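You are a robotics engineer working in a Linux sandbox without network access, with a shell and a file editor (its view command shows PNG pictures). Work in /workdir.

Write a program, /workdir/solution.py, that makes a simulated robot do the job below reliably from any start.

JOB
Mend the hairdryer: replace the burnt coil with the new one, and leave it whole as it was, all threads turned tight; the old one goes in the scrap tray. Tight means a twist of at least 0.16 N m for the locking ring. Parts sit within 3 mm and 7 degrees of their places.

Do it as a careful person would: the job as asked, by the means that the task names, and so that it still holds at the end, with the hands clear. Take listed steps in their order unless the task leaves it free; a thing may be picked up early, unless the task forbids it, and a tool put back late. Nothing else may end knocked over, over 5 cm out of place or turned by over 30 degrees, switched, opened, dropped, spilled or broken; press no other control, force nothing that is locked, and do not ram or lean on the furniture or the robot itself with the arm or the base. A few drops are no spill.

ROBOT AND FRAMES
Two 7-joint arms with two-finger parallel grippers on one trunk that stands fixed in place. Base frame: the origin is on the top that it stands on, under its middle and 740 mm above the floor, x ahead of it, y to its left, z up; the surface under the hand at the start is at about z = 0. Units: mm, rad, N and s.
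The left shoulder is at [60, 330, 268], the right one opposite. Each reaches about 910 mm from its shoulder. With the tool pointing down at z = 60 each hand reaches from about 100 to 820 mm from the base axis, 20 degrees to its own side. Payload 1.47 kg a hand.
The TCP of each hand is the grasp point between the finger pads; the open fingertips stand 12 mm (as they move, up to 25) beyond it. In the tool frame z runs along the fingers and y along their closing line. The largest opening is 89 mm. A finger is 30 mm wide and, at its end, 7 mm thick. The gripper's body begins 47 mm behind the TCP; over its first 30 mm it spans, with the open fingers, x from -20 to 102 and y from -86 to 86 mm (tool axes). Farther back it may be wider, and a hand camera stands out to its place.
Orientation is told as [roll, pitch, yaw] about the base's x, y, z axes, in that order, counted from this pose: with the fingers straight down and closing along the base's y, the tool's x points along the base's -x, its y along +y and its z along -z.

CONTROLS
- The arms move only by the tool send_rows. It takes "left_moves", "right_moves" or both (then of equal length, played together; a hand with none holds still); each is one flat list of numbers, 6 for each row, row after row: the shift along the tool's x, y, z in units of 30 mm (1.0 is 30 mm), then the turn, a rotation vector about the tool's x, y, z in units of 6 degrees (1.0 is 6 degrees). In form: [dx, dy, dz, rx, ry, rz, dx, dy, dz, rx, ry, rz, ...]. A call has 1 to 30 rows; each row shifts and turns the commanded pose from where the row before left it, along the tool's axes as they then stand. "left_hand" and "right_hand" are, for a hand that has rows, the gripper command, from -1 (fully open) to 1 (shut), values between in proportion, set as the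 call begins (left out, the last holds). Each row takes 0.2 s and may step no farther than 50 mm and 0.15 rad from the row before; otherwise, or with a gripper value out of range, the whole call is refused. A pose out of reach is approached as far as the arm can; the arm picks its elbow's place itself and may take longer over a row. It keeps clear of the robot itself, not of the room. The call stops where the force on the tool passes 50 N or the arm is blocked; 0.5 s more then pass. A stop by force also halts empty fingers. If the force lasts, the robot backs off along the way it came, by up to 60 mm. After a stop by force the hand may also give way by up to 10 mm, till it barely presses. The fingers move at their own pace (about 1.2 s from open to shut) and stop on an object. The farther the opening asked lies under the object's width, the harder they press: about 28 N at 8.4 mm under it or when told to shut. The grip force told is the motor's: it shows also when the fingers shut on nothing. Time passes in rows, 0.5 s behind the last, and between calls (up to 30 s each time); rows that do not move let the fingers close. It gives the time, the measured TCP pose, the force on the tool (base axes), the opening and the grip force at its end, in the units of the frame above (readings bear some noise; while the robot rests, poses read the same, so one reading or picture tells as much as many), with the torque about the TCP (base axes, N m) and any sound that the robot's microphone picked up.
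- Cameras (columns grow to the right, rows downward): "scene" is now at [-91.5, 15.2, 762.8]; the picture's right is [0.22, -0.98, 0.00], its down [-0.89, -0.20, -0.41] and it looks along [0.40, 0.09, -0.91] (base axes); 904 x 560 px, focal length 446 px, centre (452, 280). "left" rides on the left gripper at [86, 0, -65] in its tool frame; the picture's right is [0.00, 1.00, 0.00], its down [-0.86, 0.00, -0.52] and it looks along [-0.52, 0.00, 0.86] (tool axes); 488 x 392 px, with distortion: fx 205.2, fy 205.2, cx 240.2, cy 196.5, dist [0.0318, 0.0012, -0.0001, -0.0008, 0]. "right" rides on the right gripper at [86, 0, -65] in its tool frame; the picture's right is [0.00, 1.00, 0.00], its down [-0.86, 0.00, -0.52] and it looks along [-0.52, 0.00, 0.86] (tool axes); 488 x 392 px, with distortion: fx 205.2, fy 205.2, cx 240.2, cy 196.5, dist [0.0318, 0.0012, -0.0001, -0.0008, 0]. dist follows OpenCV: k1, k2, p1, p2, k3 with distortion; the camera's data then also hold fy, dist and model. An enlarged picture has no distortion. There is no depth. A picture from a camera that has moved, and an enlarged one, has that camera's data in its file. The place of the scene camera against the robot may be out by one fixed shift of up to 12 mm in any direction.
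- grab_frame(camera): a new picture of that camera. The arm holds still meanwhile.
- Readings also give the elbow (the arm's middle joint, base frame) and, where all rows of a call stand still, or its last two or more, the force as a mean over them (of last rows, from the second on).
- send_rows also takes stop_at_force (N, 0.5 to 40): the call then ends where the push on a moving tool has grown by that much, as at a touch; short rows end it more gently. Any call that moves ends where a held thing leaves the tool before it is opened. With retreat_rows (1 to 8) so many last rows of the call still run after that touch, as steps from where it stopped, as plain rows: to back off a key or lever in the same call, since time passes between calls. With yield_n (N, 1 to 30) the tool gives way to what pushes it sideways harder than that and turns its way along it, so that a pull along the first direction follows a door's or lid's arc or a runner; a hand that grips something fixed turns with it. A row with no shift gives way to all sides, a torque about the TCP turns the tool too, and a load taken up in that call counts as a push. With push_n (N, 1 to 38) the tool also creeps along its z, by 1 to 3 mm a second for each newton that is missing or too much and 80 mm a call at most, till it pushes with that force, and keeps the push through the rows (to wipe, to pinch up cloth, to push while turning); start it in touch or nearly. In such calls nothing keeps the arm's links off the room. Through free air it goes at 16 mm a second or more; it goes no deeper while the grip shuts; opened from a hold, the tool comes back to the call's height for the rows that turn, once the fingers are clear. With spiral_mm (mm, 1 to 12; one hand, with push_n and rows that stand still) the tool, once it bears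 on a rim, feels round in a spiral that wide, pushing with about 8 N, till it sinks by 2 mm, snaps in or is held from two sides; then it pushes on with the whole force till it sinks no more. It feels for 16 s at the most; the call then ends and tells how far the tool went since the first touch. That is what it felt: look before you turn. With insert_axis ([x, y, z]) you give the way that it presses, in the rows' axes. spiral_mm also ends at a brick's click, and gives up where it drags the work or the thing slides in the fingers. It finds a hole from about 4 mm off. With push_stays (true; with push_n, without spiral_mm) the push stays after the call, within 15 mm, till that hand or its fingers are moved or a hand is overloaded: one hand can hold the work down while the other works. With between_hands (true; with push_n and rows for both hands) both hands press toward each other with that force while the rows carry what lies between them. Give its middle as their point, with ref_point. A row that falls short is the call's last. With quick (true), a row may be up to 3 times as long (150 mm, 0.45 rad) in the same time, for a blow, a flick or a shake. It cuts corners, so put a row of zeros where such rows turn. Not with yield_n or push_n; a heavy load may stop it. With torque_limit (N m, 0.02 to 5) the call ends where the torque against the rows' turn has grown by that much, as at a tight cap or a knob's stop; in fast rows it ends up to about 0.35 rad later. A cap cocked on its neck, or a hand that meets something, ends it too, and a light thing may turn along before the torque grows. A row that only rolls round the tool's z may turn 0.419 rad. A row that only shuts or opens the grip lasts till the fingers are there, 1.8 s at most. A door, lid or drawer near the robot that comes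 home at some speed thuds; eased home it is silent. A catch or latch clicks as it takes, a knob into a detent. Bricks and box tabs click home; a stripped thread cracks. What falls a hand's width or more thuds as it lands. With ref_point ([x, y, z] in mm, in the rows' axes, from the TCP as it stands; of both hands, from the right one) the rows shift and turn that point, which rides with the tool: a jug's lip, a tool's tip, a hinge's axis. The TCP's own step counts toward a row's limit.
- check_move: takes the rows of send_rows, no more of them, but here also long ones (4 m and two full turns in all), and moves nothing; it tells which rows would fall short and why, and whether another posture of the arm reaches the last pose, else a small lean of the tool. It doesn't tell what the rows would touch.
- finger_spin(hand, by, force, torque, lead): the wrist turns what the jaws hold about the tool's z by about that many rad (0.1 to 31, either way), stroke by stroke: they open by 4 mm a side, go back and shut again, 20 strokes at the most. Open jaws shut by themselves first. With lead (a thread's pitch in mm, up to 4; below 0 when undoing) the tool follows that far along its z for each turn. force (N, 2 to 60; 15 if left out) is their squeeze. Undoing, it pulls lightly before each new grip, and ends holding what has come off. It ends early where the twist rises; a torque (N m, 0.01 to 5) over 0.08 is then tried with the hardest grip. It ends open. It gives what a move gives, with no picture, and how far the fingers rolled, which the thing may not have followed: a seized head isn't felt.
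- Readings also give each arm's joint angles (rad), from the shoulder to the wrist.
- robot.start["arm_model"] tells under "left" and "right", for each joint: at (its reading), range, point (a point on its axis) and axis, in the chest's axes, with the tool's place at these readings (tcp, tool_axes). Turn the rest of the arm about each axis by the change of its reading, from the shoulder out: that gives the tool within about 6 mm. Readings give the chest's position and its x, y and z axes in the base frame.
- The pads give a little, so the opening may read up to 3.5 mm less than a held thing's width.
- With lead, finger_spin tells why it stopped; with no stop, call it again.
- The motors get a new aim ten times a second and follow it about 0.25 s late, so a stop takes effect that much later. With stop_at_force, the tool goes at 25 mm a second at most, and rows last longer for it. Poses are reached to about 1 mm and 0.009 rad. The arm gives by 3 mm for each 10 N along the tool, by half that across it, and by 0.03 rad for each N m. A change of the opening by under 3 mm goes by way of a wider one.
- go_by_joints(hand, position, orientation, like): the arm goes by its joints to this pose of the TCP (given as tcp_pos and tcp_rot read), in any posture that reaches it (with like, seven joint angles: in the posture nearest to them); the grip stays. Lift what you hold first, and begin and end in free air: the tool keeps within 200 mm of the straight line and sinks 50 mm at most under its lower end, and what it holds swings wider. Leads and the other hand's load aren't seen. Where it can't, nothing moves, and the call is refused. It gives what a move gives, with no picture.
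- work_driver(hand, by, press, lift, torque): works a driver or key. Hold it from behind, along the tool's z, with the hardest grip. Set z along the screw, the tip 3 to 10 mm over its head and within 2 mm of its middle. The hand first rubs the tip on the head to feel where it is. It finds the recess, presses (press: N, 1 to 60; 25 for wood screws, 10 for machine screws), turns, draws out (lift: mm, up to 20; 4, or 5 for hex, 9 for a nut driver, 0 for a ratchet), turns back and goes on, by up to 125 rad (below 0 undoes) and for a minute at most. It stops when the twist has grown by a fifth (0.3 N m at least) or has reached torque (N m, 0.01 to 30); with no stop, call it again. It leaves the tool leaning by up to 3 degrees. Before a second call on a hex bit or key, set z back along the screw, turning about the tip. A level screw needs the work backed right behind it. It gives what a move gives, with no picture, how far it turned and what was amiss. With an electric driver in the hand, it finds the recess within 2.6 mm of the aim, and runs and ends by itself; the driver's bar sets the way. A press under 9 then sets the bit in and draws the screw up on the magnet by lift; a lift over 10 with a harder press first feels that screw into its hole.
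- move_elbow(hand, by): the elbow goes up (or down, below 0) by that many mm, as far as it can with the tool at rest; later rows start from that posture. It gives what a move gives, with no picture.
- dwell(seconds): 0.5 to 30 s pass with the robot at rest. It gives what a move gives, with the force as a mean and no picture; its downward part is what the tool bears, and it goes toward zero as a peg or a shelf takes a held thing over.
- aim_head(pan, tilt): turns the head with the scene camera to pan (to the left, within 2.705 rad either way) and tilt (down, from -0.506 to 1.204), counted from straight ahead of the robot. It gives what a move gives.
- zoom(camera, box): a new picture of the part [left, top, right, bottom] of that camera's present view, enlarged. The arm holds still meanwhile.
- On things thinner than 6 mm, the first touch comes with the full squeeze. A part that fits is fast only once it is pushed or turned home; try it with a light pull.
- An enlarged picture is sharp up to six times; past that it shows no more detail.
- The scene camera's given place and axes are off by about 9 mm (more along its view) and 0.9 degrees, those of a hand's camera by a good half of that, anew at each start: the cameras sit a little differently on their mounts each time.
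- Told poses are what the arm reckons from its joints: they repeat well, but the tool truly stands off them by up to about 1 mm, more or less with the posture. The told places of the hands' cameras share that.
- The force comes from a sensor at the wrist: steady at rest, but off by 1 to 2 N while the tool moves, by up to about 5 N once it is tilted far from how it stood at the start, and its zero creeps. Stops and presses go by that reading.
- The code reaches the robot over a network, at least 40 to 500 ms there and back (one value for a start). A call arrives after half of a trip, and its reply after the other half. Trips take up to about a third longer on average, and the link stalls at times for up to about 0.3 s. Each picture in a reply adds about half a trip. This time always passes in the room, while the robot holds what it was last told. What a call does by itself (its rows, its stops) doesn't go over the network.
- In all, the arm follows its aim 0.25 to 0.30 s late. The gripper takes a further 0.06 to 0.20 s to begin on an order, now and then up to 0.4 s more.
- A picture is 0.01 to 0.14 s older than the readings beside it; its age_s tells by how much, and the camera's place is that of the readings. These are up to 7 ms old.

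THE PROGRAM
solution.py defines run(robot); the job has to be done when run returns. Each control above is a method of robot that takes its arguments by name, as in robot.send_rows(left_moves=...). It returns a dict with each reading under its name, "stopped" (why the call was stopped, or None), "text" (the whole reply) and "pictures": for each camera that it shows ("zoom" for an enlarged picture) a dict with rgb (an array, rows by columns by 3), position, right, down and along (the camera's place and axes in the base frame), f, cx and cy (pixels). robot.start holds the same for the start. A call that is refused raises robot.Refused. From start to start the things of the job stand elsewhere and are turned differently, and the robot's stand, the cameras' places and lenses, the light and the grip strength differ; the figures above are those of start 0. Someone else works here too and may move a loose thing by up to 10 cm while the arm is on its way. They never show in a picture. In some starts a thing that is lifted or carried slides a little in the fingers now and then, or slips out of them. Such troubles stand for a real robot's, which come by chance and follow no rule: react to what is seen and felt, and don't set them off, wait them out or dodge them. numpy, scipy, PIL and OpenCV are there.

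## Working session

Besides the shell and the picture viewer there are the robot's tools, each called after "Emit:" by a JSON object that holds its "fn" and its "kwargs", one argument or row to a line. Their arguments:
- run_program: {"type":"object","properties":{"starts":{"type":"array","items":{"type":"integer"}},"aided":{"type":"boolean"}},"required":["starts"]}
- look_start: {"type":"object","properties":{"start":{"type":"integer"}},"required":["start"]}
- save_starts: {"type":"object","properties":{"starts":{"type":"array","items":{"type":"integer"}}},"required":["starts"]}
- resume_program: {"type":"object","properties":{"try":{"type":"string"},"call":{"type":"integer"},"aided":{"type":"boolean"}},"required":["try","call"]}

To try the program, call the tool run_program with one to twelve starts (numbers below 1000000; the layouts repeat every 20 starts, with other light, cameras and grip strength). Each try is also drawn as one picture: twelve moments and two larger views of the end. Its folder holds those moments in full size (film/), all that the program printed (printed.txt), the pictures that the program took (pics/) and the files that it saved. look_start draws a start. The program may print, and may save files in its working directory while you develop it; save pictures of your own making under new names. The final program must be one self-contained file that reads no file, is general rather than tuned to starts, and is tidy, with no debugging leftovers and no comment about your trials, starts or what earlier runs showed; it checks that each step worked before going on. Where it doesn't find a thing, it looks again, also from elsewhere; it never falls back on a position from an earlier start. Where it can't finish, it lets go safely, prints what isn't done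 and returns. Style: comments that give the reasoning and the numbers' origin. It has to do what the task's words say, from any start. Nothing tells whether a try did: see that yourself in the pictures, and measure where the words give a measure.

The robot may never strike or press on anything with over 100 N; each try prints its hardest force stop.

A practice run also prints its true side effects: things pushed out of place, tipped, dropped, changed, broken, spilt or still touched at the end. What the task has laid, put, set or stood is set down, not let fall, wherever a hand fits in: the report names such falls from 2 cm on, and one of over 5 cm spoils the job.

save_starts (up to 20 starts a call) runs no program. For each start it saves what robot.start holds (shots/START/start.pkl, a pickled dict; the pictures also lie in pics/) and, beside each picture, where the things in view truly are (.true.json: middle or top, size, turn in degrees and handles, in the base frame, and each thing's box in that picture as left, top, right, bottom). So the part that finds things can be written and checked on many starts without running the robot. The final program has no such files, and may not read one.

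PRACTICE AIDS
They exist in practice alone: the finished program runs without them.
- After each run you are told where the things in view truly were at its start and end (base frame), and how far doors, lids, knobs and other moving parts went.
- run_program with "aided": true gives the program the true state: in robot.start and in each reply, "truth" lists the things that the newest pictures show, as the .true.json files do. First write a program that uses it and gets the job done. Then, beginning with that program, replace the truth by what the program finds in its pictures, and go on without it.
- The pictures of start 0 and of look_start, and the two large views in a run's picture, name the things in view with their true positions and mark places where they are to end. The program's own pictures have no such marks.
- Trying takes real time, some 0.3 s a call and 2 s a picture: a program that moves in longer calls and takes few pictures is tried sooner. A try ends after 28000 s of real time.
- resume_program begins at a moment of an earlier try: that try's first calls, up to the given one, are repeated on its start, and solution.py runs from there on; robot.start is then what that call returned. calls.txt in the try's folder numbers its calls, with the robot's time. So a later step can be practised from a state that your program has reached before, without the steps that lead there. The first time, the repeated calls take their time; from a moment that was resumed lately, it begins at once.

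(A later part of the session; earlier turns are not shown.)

Emit:
{"fn": "run_program", "kwargs": {
  "starts": [140,141,142,143,144,145,146,147,148,149,150,151]
}}

```text
start 140: the program ran to its end; ended at 537 s after 323 calls; force stops 0; side effects: none; picture: runs/072_start140/film.png
truly, at the start (base frame, mm): coil middle [162.0, 265.0, 27.0], turned -152.0 degrees; rear shell middle [315.0, 279.0, 114.0], turned -135.0 degrees; locking ring middle [315.0, 279.0, 74.0], turned -135.0 degrees; scrap top [150.0, 32.0, 4.0], turned 53.0 degrees; leaflet middle [438.0, -40.0, 133.0], turned -127.0 degrees; jam pot middle [350.0, 583.0, 18.0], turned -149.0 degrees; scrap tray middle [150.0, 32.0, 15.0], turned 53.0 degrees
truly, at the end (base frame, mm): heat shield middle [315.0, 279.0, 77.0], turned -135.0 degrees; fan motor middle [315.0, 280.0, 123.0], turned -135.0 degrees; fan wheel middle [315.0, 279.0, 138.0], turned -135.0 degrees; rear shell middle [314.0, 279.0, 114.0], turned -135.0 degrees; locking ring middle [315.0, 279.0, 74.0], turned -107.0 degrees; burnt coil middle [152.0, 31.0, 31.0], turned -135.0 degrees; scrap top [150.0, 32.0, 4.0], turned 53.0 degrees; jam pot middle [350.0, 583.0, 18.0], turned -149.0 degrees
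The locking ring took a twist of 0.69 N m.
The hairdryer is mended, and the burnt coil is in the scrap tray.

start 141: the program ran to its end; ended at 533 s after 312 calls; force stops 0; side effects: none; picture: runs/072_start141/film.png
truly, at the start (base frame, mm): coil middle [91.0, 150.0, 27.0], turned -108.0 degrees; rear shell middle [350.0, 173.0, 114.0], turned -135.0 degrees; locking ring middle [350.0, 173.0, 74.0], turned -135.0 degrees; scrap top [235.0, -58.0, 4.0], turned -25.0 degrees; leaflet middle [562.0, -34.0, 133.0], turned -135.0 degrees; jam pot middle [385.0, 477.0, 18.0], turned -149.0 degrees; scrap tray middle [235.0, -58.0, 15.0], turned -25.0 degrees
truly, at the end (base frame, mm): heat shield middle [350.0, 173.0, 77.0], turned -135.0 degrees; fan motor middle [350.0, 173.0, 123.0], turned -135.0 degrees; fan wheel middle [350.0, 173.0, 138.0], turned -135.0 degrees; rear shell middle [350.0, 173.0, 114.0], turned -134.0 degrees; locking ring middle [350.0, 173.0, 74.0], turned -106.0 degrees; burnt coil middle [236.0, -58.0, 31.0], turned 165.0 degrees; scrap top [235.0, -58.0, 4.0], turned -25.0 degrees; jam pot middle [385.0, 477.0, 18.0], turned -149.0 degrees
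The locking ring took a twist of 0.77 N m.
The hairdryer is mended, and the burnt coil is in the scrap tray.

start 142: the program ran to its end; ended at 495 s after 296 calls; force stops 0; side effects: none; picture: runs/072_start142/film.png
truly, at the start (base frame, mm): coil middle [221.0, 133.0, 27.0], turned -88.0 degrees; rear shell middle [421.0, 244.0, 114.0], turned -135.0 degrees; locking ring middle [421.0, 244.0, 74.0], turned -135.0 degrees; scrap top [305.0, 16.0, 4.0], turned 150.0 degrees; leaflet middle [511.0, -63.0, 133.0], turned -132.0 degrees; jam pot middle [456.0, 548.0, 18.0], turned -149.0 degrees; scrap tray middle [305.0, 16.0, 15.0], turned 150.0 degrees
truly, at the end (base frame, mm): heat shield middle [421.0, 244.0, 77.0], turned -135.0 degrees; fan motor middle [421.0, 244.0, 123.0], turned -135.0 degrees; fan wheel middle [421.0, 244.0, 138.0], turned -135.0 degrees; rear shell middle [420.0, 244.0, 114.0], turned -135.0 degrees; locking ring middle [421.0, 244.0, 74.0], turned -107.0 degrees; burnt coil middle [306.0, 14.0, 31.0], turned 165.0 degrees; scrap top [305.0, 16.0, 4.0], turned 150.0 degrees; jam pot middle [456.0, 548.0, 18.0], turned -149.0 degrees
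The locking ring took a twist of 0.61 N m.
The hairdryer is mended, and the burnt coil is in the scrap tray.

start 143: the program ran to its end; ended at 569 s after 291 calls; force stops 0; side effects: none; picture: runs/072_start143/film.png
truly, at the start (base frame, mm): coil middle [278.0, 34.0, 27.0], turned 180.0 degrees; rear shell middle [385.0, 209.0, 114.0], turned -135.0 degrees; locking ring middle [385.0, 209.0, 74.0], turned -135.0 degrees; scrap top [166.0, -110.0, 4.0], turned -135.0 degrees; leaflet middle [588.0, -21.0, 133.0], turned -148.0 degrees; jam pot middle [421.0, 513.0, 18.0], turned -149.0 degrees
truly, at the end (base frame, mm): heat shield middle [386.0, 208.0, 77.0], turned -134.0 degrees; fan motor middle [386.0, 208.0, 123.0], turned -135.0 degrees; fan wheel middle [386.0, 208.0, 138.0], turned -135.0 degrees; rear shell middle [386.0, 209.0, 114.0], turned -135.0 degrees; locking ring middle [385.0, 209.0, 74.0], turned -112.0 degrees; burnt coil middle [168.0, -111.0, 31.0], turned -136.0 degrees; scrap top [166.0, -110.0, 4.0], turned -135.0 degrees; jam pot middle [421.0, 513.0, 18.0], turned -149.0 degrees
The locking ring took a twist of 0.60 N m.
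The hairdryer is mended, and the burnt coil is in the scrap tray.

start 144: the program ran to its end; ended at 494 s after 290 calls; force stops 0; side effects: none; picture: runs/072_start144/film.png
truly, at the start (base frame, mm): coil middle [247.0, 193.0, 27.0], turned 3.0 degrees; rear shell middle [350.0, 173.0, 114.0], turned -135.0 degrees; locking ring middle [350.0, 173.0, 74.0], turned -135.0 degrees; scrap top [153.0, -96.0, 4.0], turned -144.0 degrees; jam pot middle [385.0, 477.0, 18.0], turned -148.0 degrees; leaflet middle [529.0, 16.0, 133.0], turned -150.0 degrees; scrap tray middle [153.0, -96.0, 15.0], turned -144.0 degrees
truly, at the end (base frame, mm): heat shield middle [350.0, 174.0, 77.0], turned -134.0 degrees; fan motor middle [350.0, 174.0, 123.0], turned -135.0 degrees; fan wheel middle [350.0, 174.0, 138.0], turned -135.0 degrees; rear shell middle [350.0, 173.0, 114.0], turned -135.0 degrees; locking ring middle [350.0, 173.0, 74.0], turned -115.0 degrees; burnt coil middle [155.0, -97.0, 31.0], turned -135.0 degrees; scrap top [153.0, -96.0, 4.0], turned -144.0 degrees; jam pot middle [385.0, 477.0, 18.0], turned -148.0 degrees
The locking ring took a twist of 0.42 N m.
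The hairdryer is mended, and the burnt coil is in the scrap tray.

start 145: the program ran to its end; ended at 566 s after 312 calls; force stops 0; side effects: none; picture: runs/072_start145/film.png
truly, at the start (base frame, mm): coil middle [169.0, 255.0, 27.0], turned 132.0 degrees; rear shell middle [350.0, 173.0, 114.0], turned -135.0 degrees; locking ring middle [350.0, 173.0, 74.0], turned -135.0 degrees; scrap top [131.0, -145.0, 4.0], turned -135.0 degrees; leaflet middle [581.0, 79.0, 133.0], turned -142.0 degrees; jam pot middle [385.0, 477.0, 18.0], turned -149.0 degrees
truly, at the end (base frame, mm): heat shield middle [351.0, 173.0, 77.0], turned -137.0 degrees; fan motor middle [351.0, 174.0, 123.0], turned -131.0 degrees; fan wheel middle [351.0, 173.0, 138.0], turned -132.0 degrees; rear shell middle [350.0, 174.0, 114.0], turned -135.0 degrees; locking ring middle [350.0, 173.0, 74.0], turned -110.0 degrees; burnt coil middle [131.0, -146.0, 31.0], turned -135.0 degrees; scrap top [131.0, -145.0, 4.0], turned -135.0 degrees; jam pot middle [385.0, 477.0, 18.0], turned -149.0 degrees
The locking ring took a twist of 0.46 N m.
The hairdryer is mended, and the burnt coil is in the scrap tray.

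start 146: the program ran to its end; ended at 501 s after 291 calls; force stops 0; side effects: none; picture: runs/072_start146/film.png
truly, at the start (base frame, mm): coil middle [187.0, 110.0, 27.0], turned 132.0 degrees; rear shell middle [421.0, 244.0, 114.0], turned -135.0 degrees; locking ring middle [421.0, 244.0, 74.0], turned -135.0 degrees; scrap top [202.0, -74.0, 4.0], turned -135.0 degrees; leaflet middle [552.0, -11.0, 133.0], turned -137.0 degrees; scrap tray middle [202.0, -74.0, 15.0], turned -135.0 degrees; jam pot middle [456.0, 548.0, 18.0], turned -148.0 degrees
truly, at the end (base frame, mm): heat shield middle [421.0, 244.0, 77.0], turned -135.0 degrees; fan motor middle [421.0, 244.0, 123.0], turned -135.0 degrees; fan wheel middle [421.0, 244.0, 138.0], turned -135.0 degrees; rear shell middle [420.0, 244.0, 114.0], turned -135.0 degrees; locking ring middle [421.0, 244.0, 74.0], turned -112.0 degrees; burnt coil middle [202.0, -76.0, 31.0], turned -135.0 degrees; scrap top [202.0, -74.0, 4.0], turned -135.0 degrees; jam pot middle [456.0, 548.0, 18.0], turned -148.0 degrees
The locking ring took a twist of 0.64 N m.
The hairdryer is mended, and the burnt coil is in the scrap tray.

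start 147: the program ran to its end; ended at 650 s after 328 calls; force stops 0; side effects: none; picture: runs/072_start147/film.png
truly, at the start (base frame, mm): coil middle [263.0, 186.0, 27.0], turned -51.0 degrees; rear shell middle [385.0, 209.0, 114.0], turned -135.0 degrees; locking ring middle [385.0, 209.0, 74.0], turned -135.0 degrees; scrap top [166.0, -110.0, 4.0], turned -135.0 degrees; leaflet middle [476.0, -91.0, 133.0], turned -132.0 degrees; jam pot middle [421.0, 513.0, 18.0], turned -148.0 degrees; scrap tray middle [166.0, -110.0, 15.0], turned -135.0 degrees
truly, at the end (base frame, mm): heat shield middle [386.0, 209.0, 77.0], turned -132.0 degrees; fan motor middle [386.0, 209.0, 123.0], turned -135.0 degrees; fan wheel middle [386.0, 209.0, 138.0], turned -135.0 degrees; rear shell middle [385.0, 209.0, 114.0], turned -135.0 degrees; locking ring middle [385.0, 209.0, 74.0], turned -110.0 degrees; burnt coil middle [172.0, -100.0, 22.0], turned 155.0 degrees; scrap top [166.0, -110.0, 4.0], turned -135.0 degrees; jam pot middle [421.0, 513.0, 18.0], turned -148.0 degrees
Once more: the burnt coil slipped from the fingers.
The locking ring took a twist of 0.50 N m.
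The hairdryer is mended, and the burnt coil is in the scrap tray.

start 148: the program ran to its end; ended at 480 s after 291 calls; force stops 0; side effects: none; picture: runs/072_start148/film.png
truly, at the start (base frame, mm): coil middle [200.0, 126.0, 27.0], turned -122.0 degrees; rear shell middle [421.0, 244.0, 114.0], turned -135.0 degrees; locking ring middle [421.0, 244.0, 74.0], turned -135.0 degrees; scrap top [202.0, -74.0, 4.0], turned -135.0 degrees; leaflet middle [510.0, -51.0, 133.0], turned -144.0 degrees; jam pot middle [456.0, 548.0, 18.0], turned -149.0 degrees
truly, at the end (base frame, mm): heat shield middle [422.0, 243.0, 77.0], turned -135.0 degrees; fan motor middle [422.0, 244.0, 123.0], turned -135.0 degrees; fan wheel middle [422.0, 243.0, 138.0], turned -135.0 degrees; rear shell middle [421.0, 244.0, 114.0], turned -134.0 degrees; locking ring middle [421.0, 244.0, 74.0], turned -107.0 degrees; burnt coil middle [203.0, -76.0, 31.0], turned -135.0 degrees; scrap top [202.0, -74.0, 4.0], turned -135.0 degrees; jam pot middle [456.0, 548.0, 18.0], turned -149.0 degrees
The locking ring took a twist of 0.43 N m.
The hairdryer is mended, and the burnt coil is in the scrap tray.

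start 149: the program ran to its end; ended at 483 s after 294 calls; force stops 0; side effects: none; picture: runs/072_start149/film.png
truly, at the start (base frame, mm): coil middle [375.0, -10.0, 27.0], turned 11.0 degrees; rear shell middle [350.0, 173.0, 114.0], turned -135.0 degrees; locking ring middle [350.0, 173.0, 74.0], turned -135.0 degrees; scrap top [131.0, -145.0, 4.0], turned -135.0 degrees; leaflet middle [510.0, -177.0, 133.0], turned -135.0 degrees; jam pot middle [385.0, 477.0, 18.0], turned -148.0 degrees
truly, at the end (base frame, mm): heat shield middle [351.0, 173.0, 77.0], turned -135.0 degrees; fan motor middle [351.0, 173.0, 123.0], turned -135.0 degrees; fan wheel middle [351.0, 173.0, 138.0], turned -135.0 degrees; rear shell middle [350.0, 173.0, 114.0], turned -134.0 degrees; locking ring middle [350.0, 173.0, 74.0], turned -110.0 degrees; burnt coil middle [131.0, -146.0, 31.0], turned -135.0 degrees; scrap top [131.0, -145.0, 4.0], turned -135.0 degrees; jam pot middle [385.0, 477.0, 18.0], turned -148.0 degrees
The locking ring took a twist of 0.59 N m.
The hairdryer is mended, and the burnt coil is in the scrap tray.

start 150: the program ran to its end; ended at 583 s after 366 calls; force stops 0; side effects: none; picture: runs/072_start150/film.png
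truly, at the start (base frame, mm): coil middle [183.0, 216.0, 27.0], turned 111.0 degrees; rear shell middle [279.0, 173.0, 114.0], turned -135.0 degrees; locking ring middle [279.0, 173.0, 74.0], turned -135.0 degrees; scrap top [60.0, -145.0, 4.0], turned -135.0 degrees; leaflet middle [507.0, 84.0, 133.0], turned -124.0 degrees; jam pot middle [315.0, 477.0, 18.0], turned -149.0 degrees
truly, at the end (base frame, mm): heat shield middle [280.0, 174.0, 77.0], turned -135.0 degrees; fan motor middle [280.0, 174.0, 123.0], turned -135.0 degrees; fan wheel middle [280.0, 174.0, 138.0], turned -135.0 degrees; rear shell middle [280.0, 174.0, 114.0], turned -135.0 degrees; locking ring middle [279.0, 173.0, 74.0], turned -112.0 degrees; burnt coil middle [63.0, -147.0, 31.0], turned -135.0 degrees; scrap top [60.0, -145.0, 4.0], turned -135.0 degrees; jam pot middle [315.0, 477.0, 18.0], turned -149.0 degrees; leaflet middle [507.0, 84.0, 133.0], turned -124.0 degrees
The locking ring took a twist of 0.44 N m.
The hairdryer is mended, and the burnt coil is in the scrap tray.

start 151: the program ran to its end; ended at 523 s after 292 calls; force stops 0; side effects: none; picture: runs/072_start151/film.png
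truly, at the start (base frame, mm): coil middle [356.0, 107.0, 27.0], turned -141.0 degrees; rear shell middle [350.0, 244.0, 114.0], turned -135.0 degrees; locking ring middle [350.0, 244.0, 74.0], turned -135.0 degrees; scrap top [218.0, 7.0, 4.0], turned 152.0 degrees; leaflet middle [599.0, 62.0, 133.0], turned -130.0 degrees; jam pot middle [385.0, 548.0, 18.0], turned -149.0 degrees; scrap tray middle [218.0, 7.0, 15.0], turned 152.0 degrees
truly, at the end (base frame, mm): heat shield middle [350.0, 244.0, 77.0], turned -135.0 degrees; fan motor middle [350.0, 244.0, 123.0], turned -136.0 degrees; fan wheel middle [350.0, 244.0, 138.0], turned -136.0 degrees; rear shell middle [350.0, 244.0, 114.0], turned -134.0 degrees; locking ring middle [350.0, 244.0, 74.0], turned -109.0 degrees; burnt coil middle [218.0, 5.0, 31.0], turned 165.0 degrees; scrap top [218.0, 7.0, 4.0], turned 152.0 degrees; jam pot middle [385.0, 548.0, 18.0], turned -149.0 degrees
The locking ring took a twist of 0.41 N m.
The hairdryer is mended, and the burnt coil is in the scrap tray.
```

View /workdir/runs/072_start147/film.png

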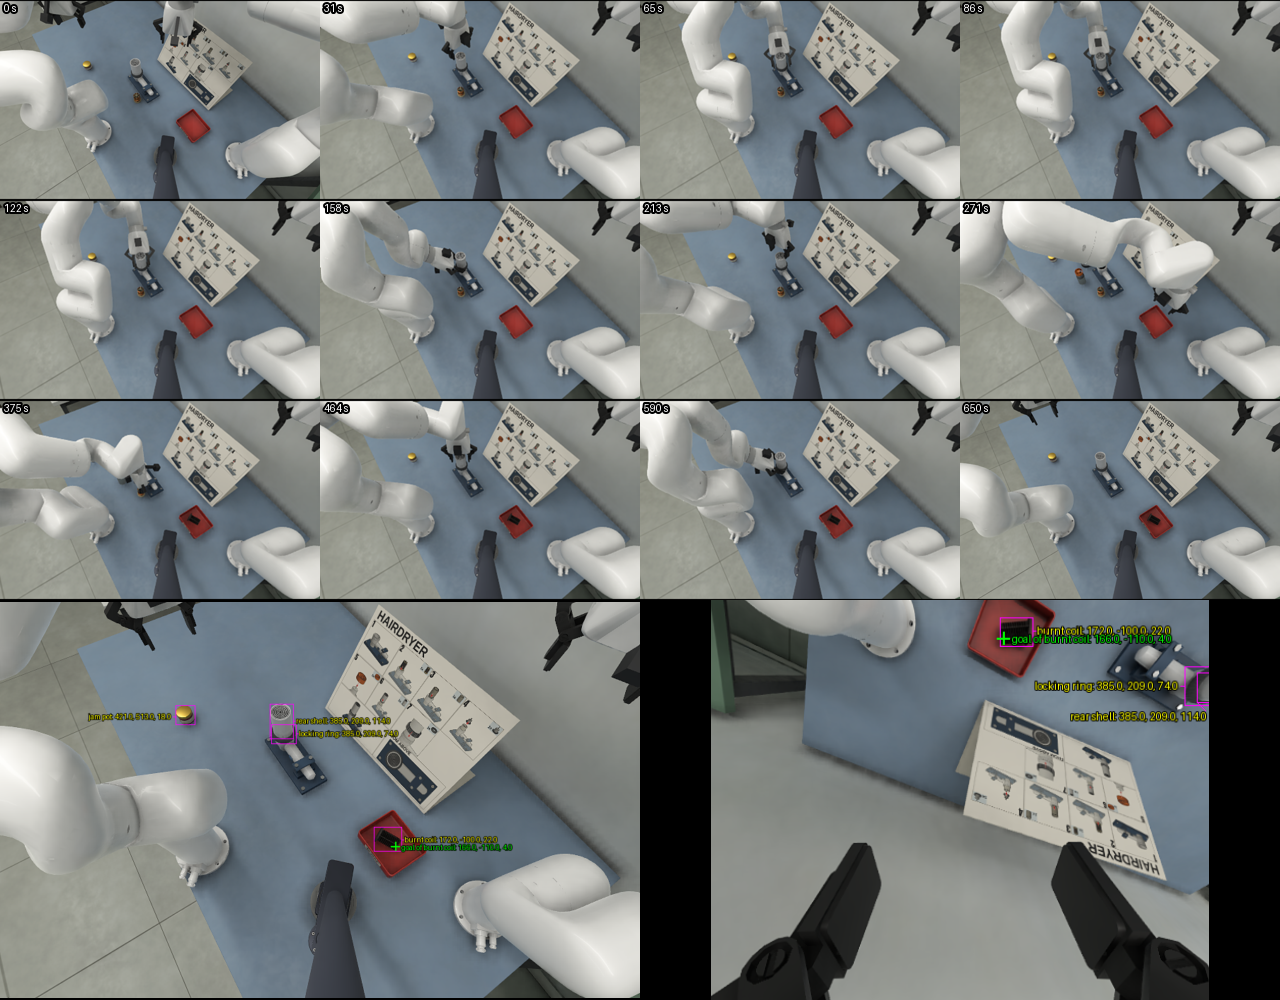

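View /workdir/runs/072_start151/film.png

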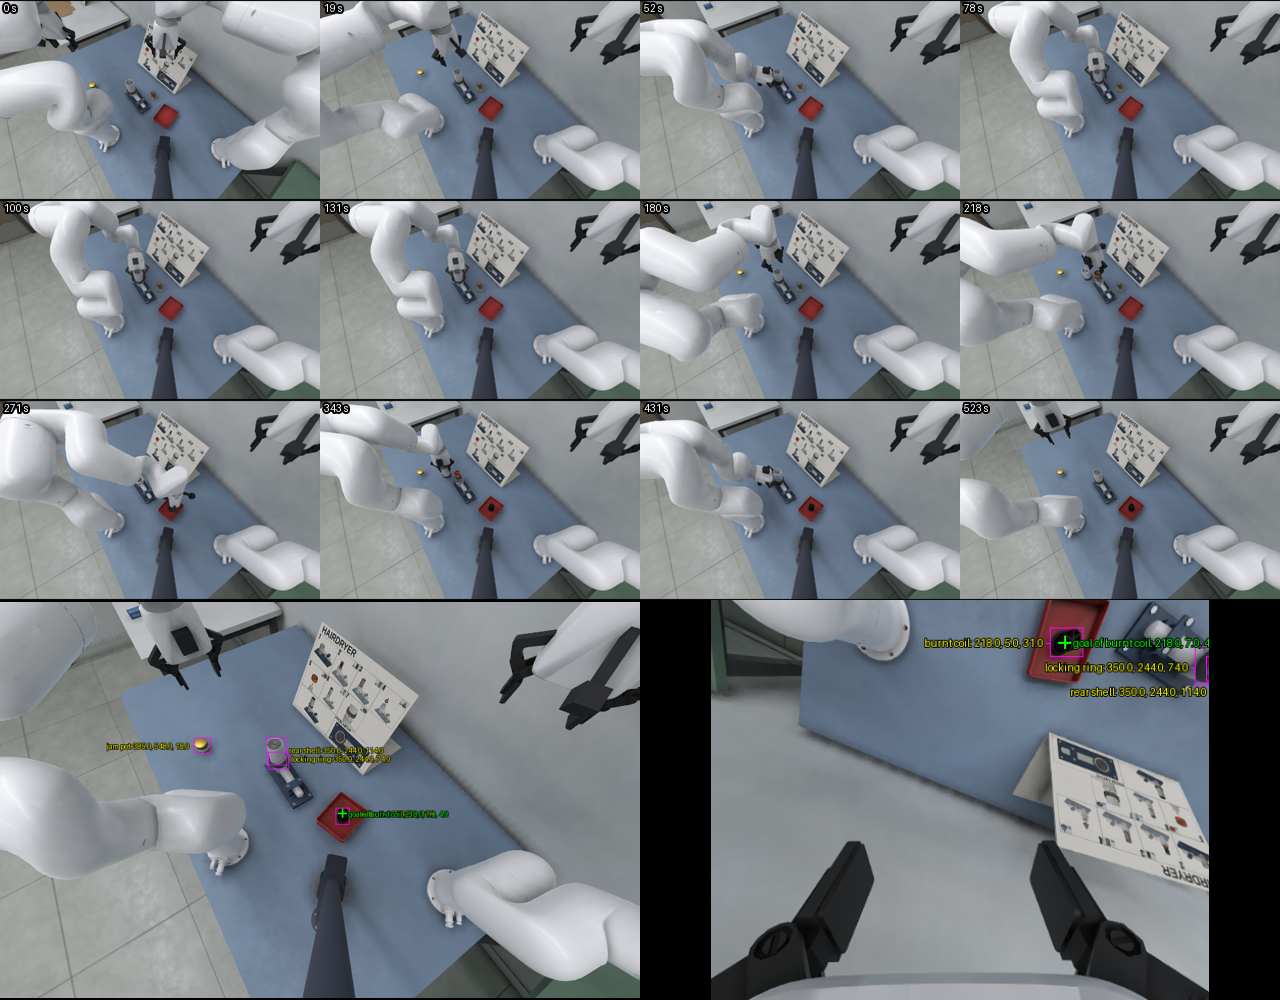

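```bash
cd /workdir && ls runs/072_start147 && cat runs/072_start147/printed.txt && sed -n 150,215p runs/072_start147/calls.txt | cut -c1-170
```

```text
calls.txt
film
film.png
pics
printed.txt
solution.py
Once more: the burnt coil slipped from the fingers.
The locking ring took a twist of 0.50 N m.
The hairdryer is mended, and the burnt coil is in the scrap tray.
150 298.5 s zoom
151 299.2 s check_move
152 302.3 s send_rows
153 302.6 s zoom
154 303.4 s check_move
155 305.1 s send_rows
156 305.5 s zoom
157 306.9 s check_move
158 308.8 s send_rows
159 311.7 s dwell
160 312.1 s zoom
161 313.5 s zoom
162 314.1 s check_move
163 316.6 s send_rows
164 317.1 s grab_frame
165 317.6 s check_move
166 320.1 s send_rows
167 320.5 s zoom
168 321.3 s zoom
169 322.7 s zoom
170 323.4 s check_move
171 326.7 s send_rows
172 327.1 s check_move
173 328.8 s send_rows
174 329.9 s send_rows
175 333.4 s send_rows
176 335.1 s send_rows
177 338.0 s send_rows
178 338.4 s check_move
179 341.9 s send_rows
180 342.4 s check_move
181 347.2 s send_rows
182 348.7 s send_rows
183 350.6 s send_rows
184 351.0 s check_move
185 353.8 s send_rows
186 354.1 s grab_frame
187 354.7 s check_move
188 355.8 s send_rows
189 356.2 s zoom
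190 357.0 s zoom
191 358.4 s check_move
192 359.7 s send_rows
193 362.6 s dwell
194 363.0 s zoom
195 364.5 s zoom
196 365.1 s check_move
197 368.4 s send_rows
198 368.8 s zoom
199 370.3 s send_rows
200 370.8 s check_move
201 373.3 s send_rows
202 373.7 s check_move
203 374.1 s zoom
204 375.4 s send_rows
205 377.9 s send_rows
206 379.7 s send_rows
207 381.6 s send_rows
208 382.0 s check_move
209 385.8 s send_rows
210 386.1 s check_move
211 391.2 s send_rows
212 392.7 s send_rows
213 394.2 s send_rows
214 394.6 s zoom
215 395.2 s check_move
```

Emit:
{"fn": "run_program", "kwargs": {
  "starts": [152,153,154,155,156,157,158,159,160,161,162,163]
}}

```text
start 152: the program ran to its end; ended at 542 s after 311 calls; force stops 0; side effects: none; picture: runs/073_start152/film.png
truly, at the start (base frame, mm): coil middle [85.0, 58.0, 27.0], turned 129.0 degrees; rear shell middle [315.0, 209.0, 114.0], turned -135.0 degrees; locking ring middle [315.0, 209.0, 74.0], turned -135.0 degrees; scrap top [95.0, -110.0, 4.0], turned -135.0 degrees; leaflet middle [523.0, -37.0, 133.0], turned -148.0 degrees; jam pot middle [350.0, 513.0, 18.0], turned -148.0 degrees; scrap tray middle [95.0, -110.0, 15.0], turned -135.0 degrees
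truly, at the end (base frame, mm): heat shield middle [316.0, 208.0, 77.0], turned -134.0 degrees; fan motor middle [316.0, 208.0, 123.0], turned -135.0 degrees; fan wheel middle [316.0, 208.0, 138.0], turned -135.0 degrees; rear shell middle [315.0, 208.0, 114.0], turned -134.0 degrees; locking ring middle [315.0, 209.0, 74.0], turned -109.0 degrees; burnt coil middle [97.0, -111.0, 31.0], turned -129.0 degrees; scrap top [95.0, -110.0, 4.0], turned -135.0 degrees; jam pot middle [350.0, 513.0, 18.0], turned -148.0 degrees
The locking ring took a twist of 0.41 N m.
The hairdryer is mended, and the burnt coil is in the scrap tray.

start 153: the program ran to its end; ended at 620 s after 380 calls; force stops 0; side effects: none; picture: runs/073_start153/film.png
truly, at the start (base frame, mm): coil middle [152.0, 260.0, 27.0], turned -101.0 degrees; rear shell middle [279.0, 173.0, 114.0], turned -135.0 degrees; locking ring middle [279.0, 173.0, 74.0], turned -135.0 degrees; scrap top [60.0, -145.0, 4.0], turned -135.0 degrees; jam pot middle [315.0, 477.0, 18.0], turned -149.0 degrees; leaflet middle [541.0, 58.0, 133.0], turned -131.0 degrees
truly, at the end (base frame, mm): heat shield middle [281.0, 172.0, 77.0], turned -135.0 degrees; fan motor middle [280.0, 173.0, 123.0], turned -135.0 degrees; fan wheel middle [280.0, 173.0, 138.0], turned -135.0 degrees; rear shell middle [279.0, 173.0, 114.0], turned -135.0 degrees; locking ring middle [279.0, 173.0, 74.0], turned -115.0 degrees; burnt coil middle [52.0, -128.0, 22.0], turned 26.0 degrees; scrap top [60.0, -145.0, 4.0], turned -135.0 degrees; jam pot middle [315.0, 477.0, 18.0], turned -149.0 degrees
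Once more: the burnt coil slipped from the fingers.
The locking ring took a twist of 0.42 N m.
The hairdryer is mended, and the burnt coil is in the scrap tray.

start 154: the program ran to its end; ended at 522 s after 317 calls; force stops 0; side effects: none; picture: runs/073_start154/film.png
truly, at the start (base frame, mm): coil middle [97.0, 65.0, 27.0], turned -53.0 degrees; rear shell middle [279.0, 173.0, 114.0], turned -135.0 degrees; locking ring middle [279.0, 173.0, 74.0], turned -135.0 degrees; scrap top [60.0, -145.0, 4.0], turned -135.0 degrees; leaflet middle [466.0, 20.0, 133.0], turned -141.0 degrees; jam pot middle [315.0, 477.0, 18.0], turned -149.0 degrees
truly, at the end (base frame, mm): heat shield middle [279.0, 173.0, 77.0], turned -135.0 degrees; fan motor middle [279.0, 173.0, 123.0], turned -135.0 degrees; fan wheel middle [279.0, 174.0, 138.0], turned -135.0 degrees; rear shell middle [279.0, 173.0, 114.0], turned -135.0 degrees; locking ring middle [279.0, 173.0, 74.0], turned -111.0 degrees; burnt coil middle [61.0, -145.0, 31.0], turned -135.0 degrees; scrap top [60.0, -145.0, 4.0], turned -135.0 degrees; jam pot middle [315.0, 477.0, 18.0], turned -149.0 degrees
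The locking ring took a twist of 0.43 N m.
The hairdryer is mended, and the burnt coil is in the scrap tray.

start 155: the program ran to its end; ended at 609 s after 302 calls; force stops 0; side effects: none; picture: runs/073_start155/film.png
truly, at the start (base frame, mm): coil middle [212.0, 197.0, 27.0], turned 174.0 degrees; rear shell middle [279.0, 102.0, 114.0], turned -135.0 degrees; locking ring middle [279.0, 102.0, 74.0], turned -135.0 degrees; scrap top [101.0, -111.0, 4.0], turned 135.0 degrees; leaflet middle [512.0, -43.0, 133.0], turned -118.0 degrees; jam pot middle [315.0, 407.0, 18.0], turned -149.0 degrees; scrap tray middle [101.0, -111.0, 15.0], turned 135.0 degrees
truly, at the end (base frame, mm): heat shield middle [280.0, 102.0, 76.0], turned -134.0 degrees; fan motor middle [279.0, 102.0, 123.0], turned -134.0 degrees; fan wheel middle [279.0, 103.0, 137.0], turned -134.0 degrees; rear shell middle [279.0, 103.0, 114.0], turned -132.0 degrees; locking ring middle [279.0, 102.0, 74.0], turned -111.0 degrees; burnt coil middle [101.0, -112.0, 31.0], turned 165.0 degrees; scrap top [101.0, -111.0, 4.0], turned 135.0 degrees; jam pot middle [315.0, 407.0, 18.0], turned -149.0 degrees
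The locking ring took a twist of 0.67 N m.
The hairdryer is mended, and the burnt coil is in the scrap tray.

start 156: the program ran to its end; ended at 525 s after 293 calls; force stops 0; side effects: none; picture: runs/073_start156/film.png
truly, at the start (base frame, mm): coil middle [230.0, 141.0, 27.0], turned -175.0 degrees; rear shell middle [421.0, 244.0, 114.0], turned -135.0 degrees; locking ring middle [421.0, 244.0, 74.0], turned -135.0 degrees; scrap top [202.0, -74.0, 4.0], turned -135.0 degrees; leaflet middle [528.0, -5.0, 133.0], turned -136.0 degrees; scrap tray middle [202.0, -74.0, 15.0], turned -135.0 degrees; jam pot middle [456.0, 548.0, 18.0], turned -149.0 degrees
truly, at the end (base frame, mm): heat shield middle [421.0, 244.0, 77.0], turned -135.0 degrees; fan motor middle [421.0, 244.0, 123.0], turned -135.0 degrees; fan wheel middle [421.0, 244.0, 138.0], turned -135.0 degrees; rear shell middle [421.0, 244.0, 114.0], turned -134.0 degrees; locking ring middle [421.0, 244.0, 74.0], turned -113.0 degrees; burnt coil middle [202.0, -76.0, 31.0], turned -135.0 degrees; scrap top [202.0, -74.0, 4.0], turned -135.0 degrees; jam pot middle [456.0, 548.0, 18.0], turned -149.0 degrees
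The locking ring took a twist of 0.49 N m.
The hairdryer is mended, and the burnt coil is in the scrap tray.

start 157: the program ran to its end; ended at 610 s after 305 calls; force stops 0; side effects: none; picture: runs/073_start157/film.png
truly, at the start (base frame, mm): coil middle [26.0, 135.0, 27.0], turned 143.0 degrees; rear shell middle [279.0, 173.0, 114.0], turned -135.0 degrees; locking ring middle [279.0, 173.0, 74.0], turned -135.0 degrees; scrap top [60.0, -145.0, 4.0], turned -135.0 degrees; jam pot middle [315.0, 477.0, 18.0], turned -148.0 degrees; leaflet middle [538.0, 18.0, 133.0], turned -136.0 degrees
truly, at the end (base frame, mm): heat shield middle [280.0, 172.0, 77.0], turned -136.0 degrees; fan motor middle [280.0, 172.0, 123.0], turned -136.0 degrees; fan wheel middle [280.0, 172.0, 138.0], turned -136.0 degrees; rear shell middle [279.0, 173.0, 114.0], turned -135.0 degrees; locking ring middle [279.0, 173.0, 74.0], turned -106.0 degrees; burnt coil middle [60.0, -147.0, 31.0], turned -135.0 degrees; scrap top [60.0, -145.0, 4.0], turned -135.0 degrees; jam pot middle [315.0, 477.0, 18.0], turned -148.0 degrees
The locking ring took a twist of 0.72 N m.
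The hairdryer is mended, and the burnt coil is in the scrap tray.

start 158: the program ran to its end; ended at 613 s after 295 calls; force stops 0; side effects: none; picture: runs/073_start158/film.png
truly, at the start (base frame, mm): coil middle [364.0, 24.0, 27.0], turned -15.0 degrees; rear shell middle [350.0, 173.0, 114.0], turned -135.0 degrees; locking ring middle [350.0, 173.0, 74.0], turned -135.0 degrees; scrap top [131.0, -145.0, 4.0], turned -135.0 degrees; leaflet middle [640.0, 7.0, 133.0], turned -141.0 degrees; jam pot middle [385.0, 477.0, 18.0], turned -149.0 degrees
truly, at the end (base frame, mm): heat shield middle [351.0, 173.0, 77.0], turned -135.0 degrees; fan motor middle [351.0, 173.0, 123.0], turned -135.0 degrees; fan wheel middle [351.0, 173.0, 138.0], turned -135.0 degrees; rear shell middle [350.0, 173.0, 114.0], turned -135.0 degrees; locking ring middle [350.0, 173.0, 74.0], turned -109.0 degrees; burnt coil middle [132.0, -146.0, 31.0], turned -135.0 degrees; scrap top [131.0, -145.0, 4.0], turned -135.0 degrees; jam pot middle [385.0, 477.0, 18.0], turned -149.0 degrees
The locking ring took a twist of 0.56 N m.
The hairdryer is mended, and the burnt coil is in the scrap tray.

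start 159: the program ran to its end; ended at 509 s after 293 calls; force stops 0; side effects: none; picture: runs/073_start159/film.png
truly, at the start (base frame, mm): coil middle [206.0, 16.0, 27.0], turned 99.0 degrees; rear shell middle [350.0, 173.0, 114.0], turned -135.0 degrees; locking ring middle [350.0, 173.0, 74.0], turned -135.0 degrees; scrap top [131.0, -145.0, 4.0], turned -135.0 degrees; leaflet middle [619.0, 38.0, 133.0], turned -152.0 degrees; scrap tray middle [131.0, -145.0, 15.0], turned -135.0 degrees; jam pot middle [385.0, 477.0, 18.0], turned -148.0 degrees
truly, at the end (base frame, mm): heat shield middle [350.0, 173.0, 77.0], turned -140.0 degrees; fan motor middle [350.0, 173.0, 123.0], turned -138.0 degrees; fan wheel middle [350.0, 173.0, 138.0], turned -137.0 degrees; rear shell middle [350.0, 173.0, 114.0], turned -134.0 degrees; locking ring middle [350.0, 173.0, 74.0], turned -104.0 degrees; burnt coil middle [132.0, -146.0, 31.0], turned -134.0 degrees; scrap top [131.0, -145.0, 4.0], turned -135.0 degrees; jam pot middle [385.0, 477.0, 18.0], turned -148.0 degrees
The locking ring took a twist of 0.63 N m.
The hairdryer is mended, and the burnt coil is in the scrap tray.

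start 160: the program ran to its end; ended at 572 s after 328 calls; force stops 0; side effects: none; picture: runs/073_start160/film.png
truly, at the start (base frame, mm): coil middle [162.0, 265.0, 27.0], turned -152.0 degrees; rear shell middle [315.0, 279.0, 114.0], turned -135.0 degrees; locking ring middle [315.0, 279.0, 74.0], turned -135.0 degrees; scrap top [150.0, 32.0, 4.0], turned 53.0 degrees; leaflet middle [438.0, -40.0, 133.0], turned -127.0 degrees; jam pot middle [350.0, 583.0, 18.0], turned -149.0 degrees
truly, at the end (base frame, mm): heat shield middle [316.0, 279.0, 77.0], turned -136.0 degrees; fan motor middle [315.0, 279.0, 123.0], turned -136.0 degrees; fan wheel middle [316.0, 279.0, 138.0], turned -136.0 degrees; rear shell middle [315.0, 279.0, 114.0], turned -135.0 degrees; locking ring middle [315.0, 279.0, 74.0], turned -110.0 degrees; burnt coil middle [151.0, 30.0, 31.0], turned -135.0 degrees; scrap top [150.0, 32.0, 4.0], turned 53.0 degrees; jam pot middle [350.0, 583.0, 18.0], turned -149.0 degrees
The locking ring took a twist of 0.59 N m.
The hairdryer is mended, and the burnt coil is in the scrap tray.

start 161: the program ran to its end; ended at 602 s after 357 calls; force stops 0; side effects: none; picture: runs/073_start161/film.png
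truly, at the start (base frame, mm): coil middle [91.0, 150.0, 27.0], turned -108.0 degrees; rear shell middle [350.0, 173.0, 114.0], turned -135.0 degrees; locking ring middle [350.0, 173.0, 74.0], turned -135.0 degrees; scrap top [235.0, -58.0, 4.0], turned -25.0 degrees; leaflet middle [562.0, -34.0, 133.0], turned -135.0 degrees; jam pot middle [385.0, 477.0, 18.0], turned -149.0 degrees; scrap tray middle [235.0, -58.0, 15.0], turned -25.0 degrees
truly, at the end (base frame, mm): heat shield middle [350.0, 174.0, 76.0], turned -146.0 degrees; fan motor middle [350.0, 174.0, 123.0], turned -121.0 degrees; fan wheel middle [351.0, 174.0, 137.0], turned -136.0 degrees; rear shell middle [350.0, 174.0, 114.0], turned -135.0 degrees; locking ring middle [350.0, 173.0, 74.0], turned -109.0 degrees; burnt coil middle [235.0, -60.0, 31.0], turned 165.0 degrees; scrap top [235.0, -58.0, 4.0], turned -25.0 degrees; jam pot middle [385.0, 477.0, 18.0], turned -149.0 degrees
Once more: the motor stack slipped from the fingers.
The locking ring took a twist of 0.61 N m.
The hairdryer is mended, and the burnt coil is in the scrap tray.

start 162: the program ran to its end; ended at 535 s after 294 calls; force stops 0; side effects: none; picture: runs/073_start162/film.png
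truly, at the start (base frame, mm): coil middle [221.0, 133.0, 27.0], turned -88.0 degrees; rear shell middle [421.0, 244.0, 114.0], turned -135.0 degrees; locking ring middle [421.0, 244.0, 74.0], turned -135.0 degrees; scrap top [305.0, 16.0, 4.0], turned 150.0 degrees; jam pot middle [456.0, 548.0, 18.0], turned -149.0 degrees; leaflet middle [511.0, -63.0, 133.0], turned -132.0 degrees; scrap tray middle [305.0, 16.0, 15.0], turned 150.0 degrees
truly, at the end (base frame, mm): heat shield middle [421.0, 245.0, 77.0], turned -135.0 degrees; fan motor middle [421.0, 245.0, 123.0], turned -136.0 degrees; fan wheel middle [421.0, 245.0, 138.0], turned -135.0 degrees; rear shell middle [421.0, 244.0, 114.0], turned -135.0 degrees; locking ring middle [421.0, 244.0, 74.0], turned -114.0 degrees; burnt coil middle [305.0, 17.0, 31.0], turned -75.0 degrees; scrap top [305.0, 16.0, 4.0], turned 150.0 degrees; jam pot middle [456.0, 548.0, 18.0], turned -149.0 degrees
The locking ring took a twist of 0.43 N m.
The hairdryer is mended, and the burnt coil is in the scrap tray.

start 163: the program ran to its end; ended at 523 s after 309 calls; force stops 0; side effects: none; picture: runs/073_start163/film.png
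truly, at the start (base frame, mm): coil middle [278.0, 34.0, 27.0], turned 180.0 degrees; rear shell middle [385.0, 209.0, 114.0], turned -135.0 degrees; locking ring middle [385.0, 209.0, 74.0], turned -135.0 degrees; scrap top [166.0, -110.0, 4.0], turned -135.0 degrees; leaflet middle [588.0, -21.0, 133.0], turned -148.0 degrees; jam pot middle [421.0, 513.0, 18.0], turned -149.0 degrees; scrap tray middle [166.0, -110.0, 15.0], turned -135.0 degrees
truly, at the end (base frame, mm): heat shield middle [386.0, 208.0, 77.0], turned -134.0 degrees; fan motor middle [386.0, 208.0, 123.0], turned -135.0 degrees; fan wheel middle [386.0, 208.0, 138.0], turned -135.0 degrees; rear shell middle [386.0, 208.0, 114.0], turned -134.0 degrees; locking ring middle [385.0, 209.0, 74.0], turned -106.0 degrees; burnt coil middle [168.0, -112.0, 31.0], turned -136.0 degrees; scrap top [166.0, -110.0, 4.0], turned -135.0 degrees; jam pot middle [421.0, 513.0, 18.0], turned -149.0 degrees
Once more: the new coil is no longer where it was.
The locking ring took a twist of 0.47 N m.
The hairdryer is mended, and the burnt coil is in the scrap tray.
```

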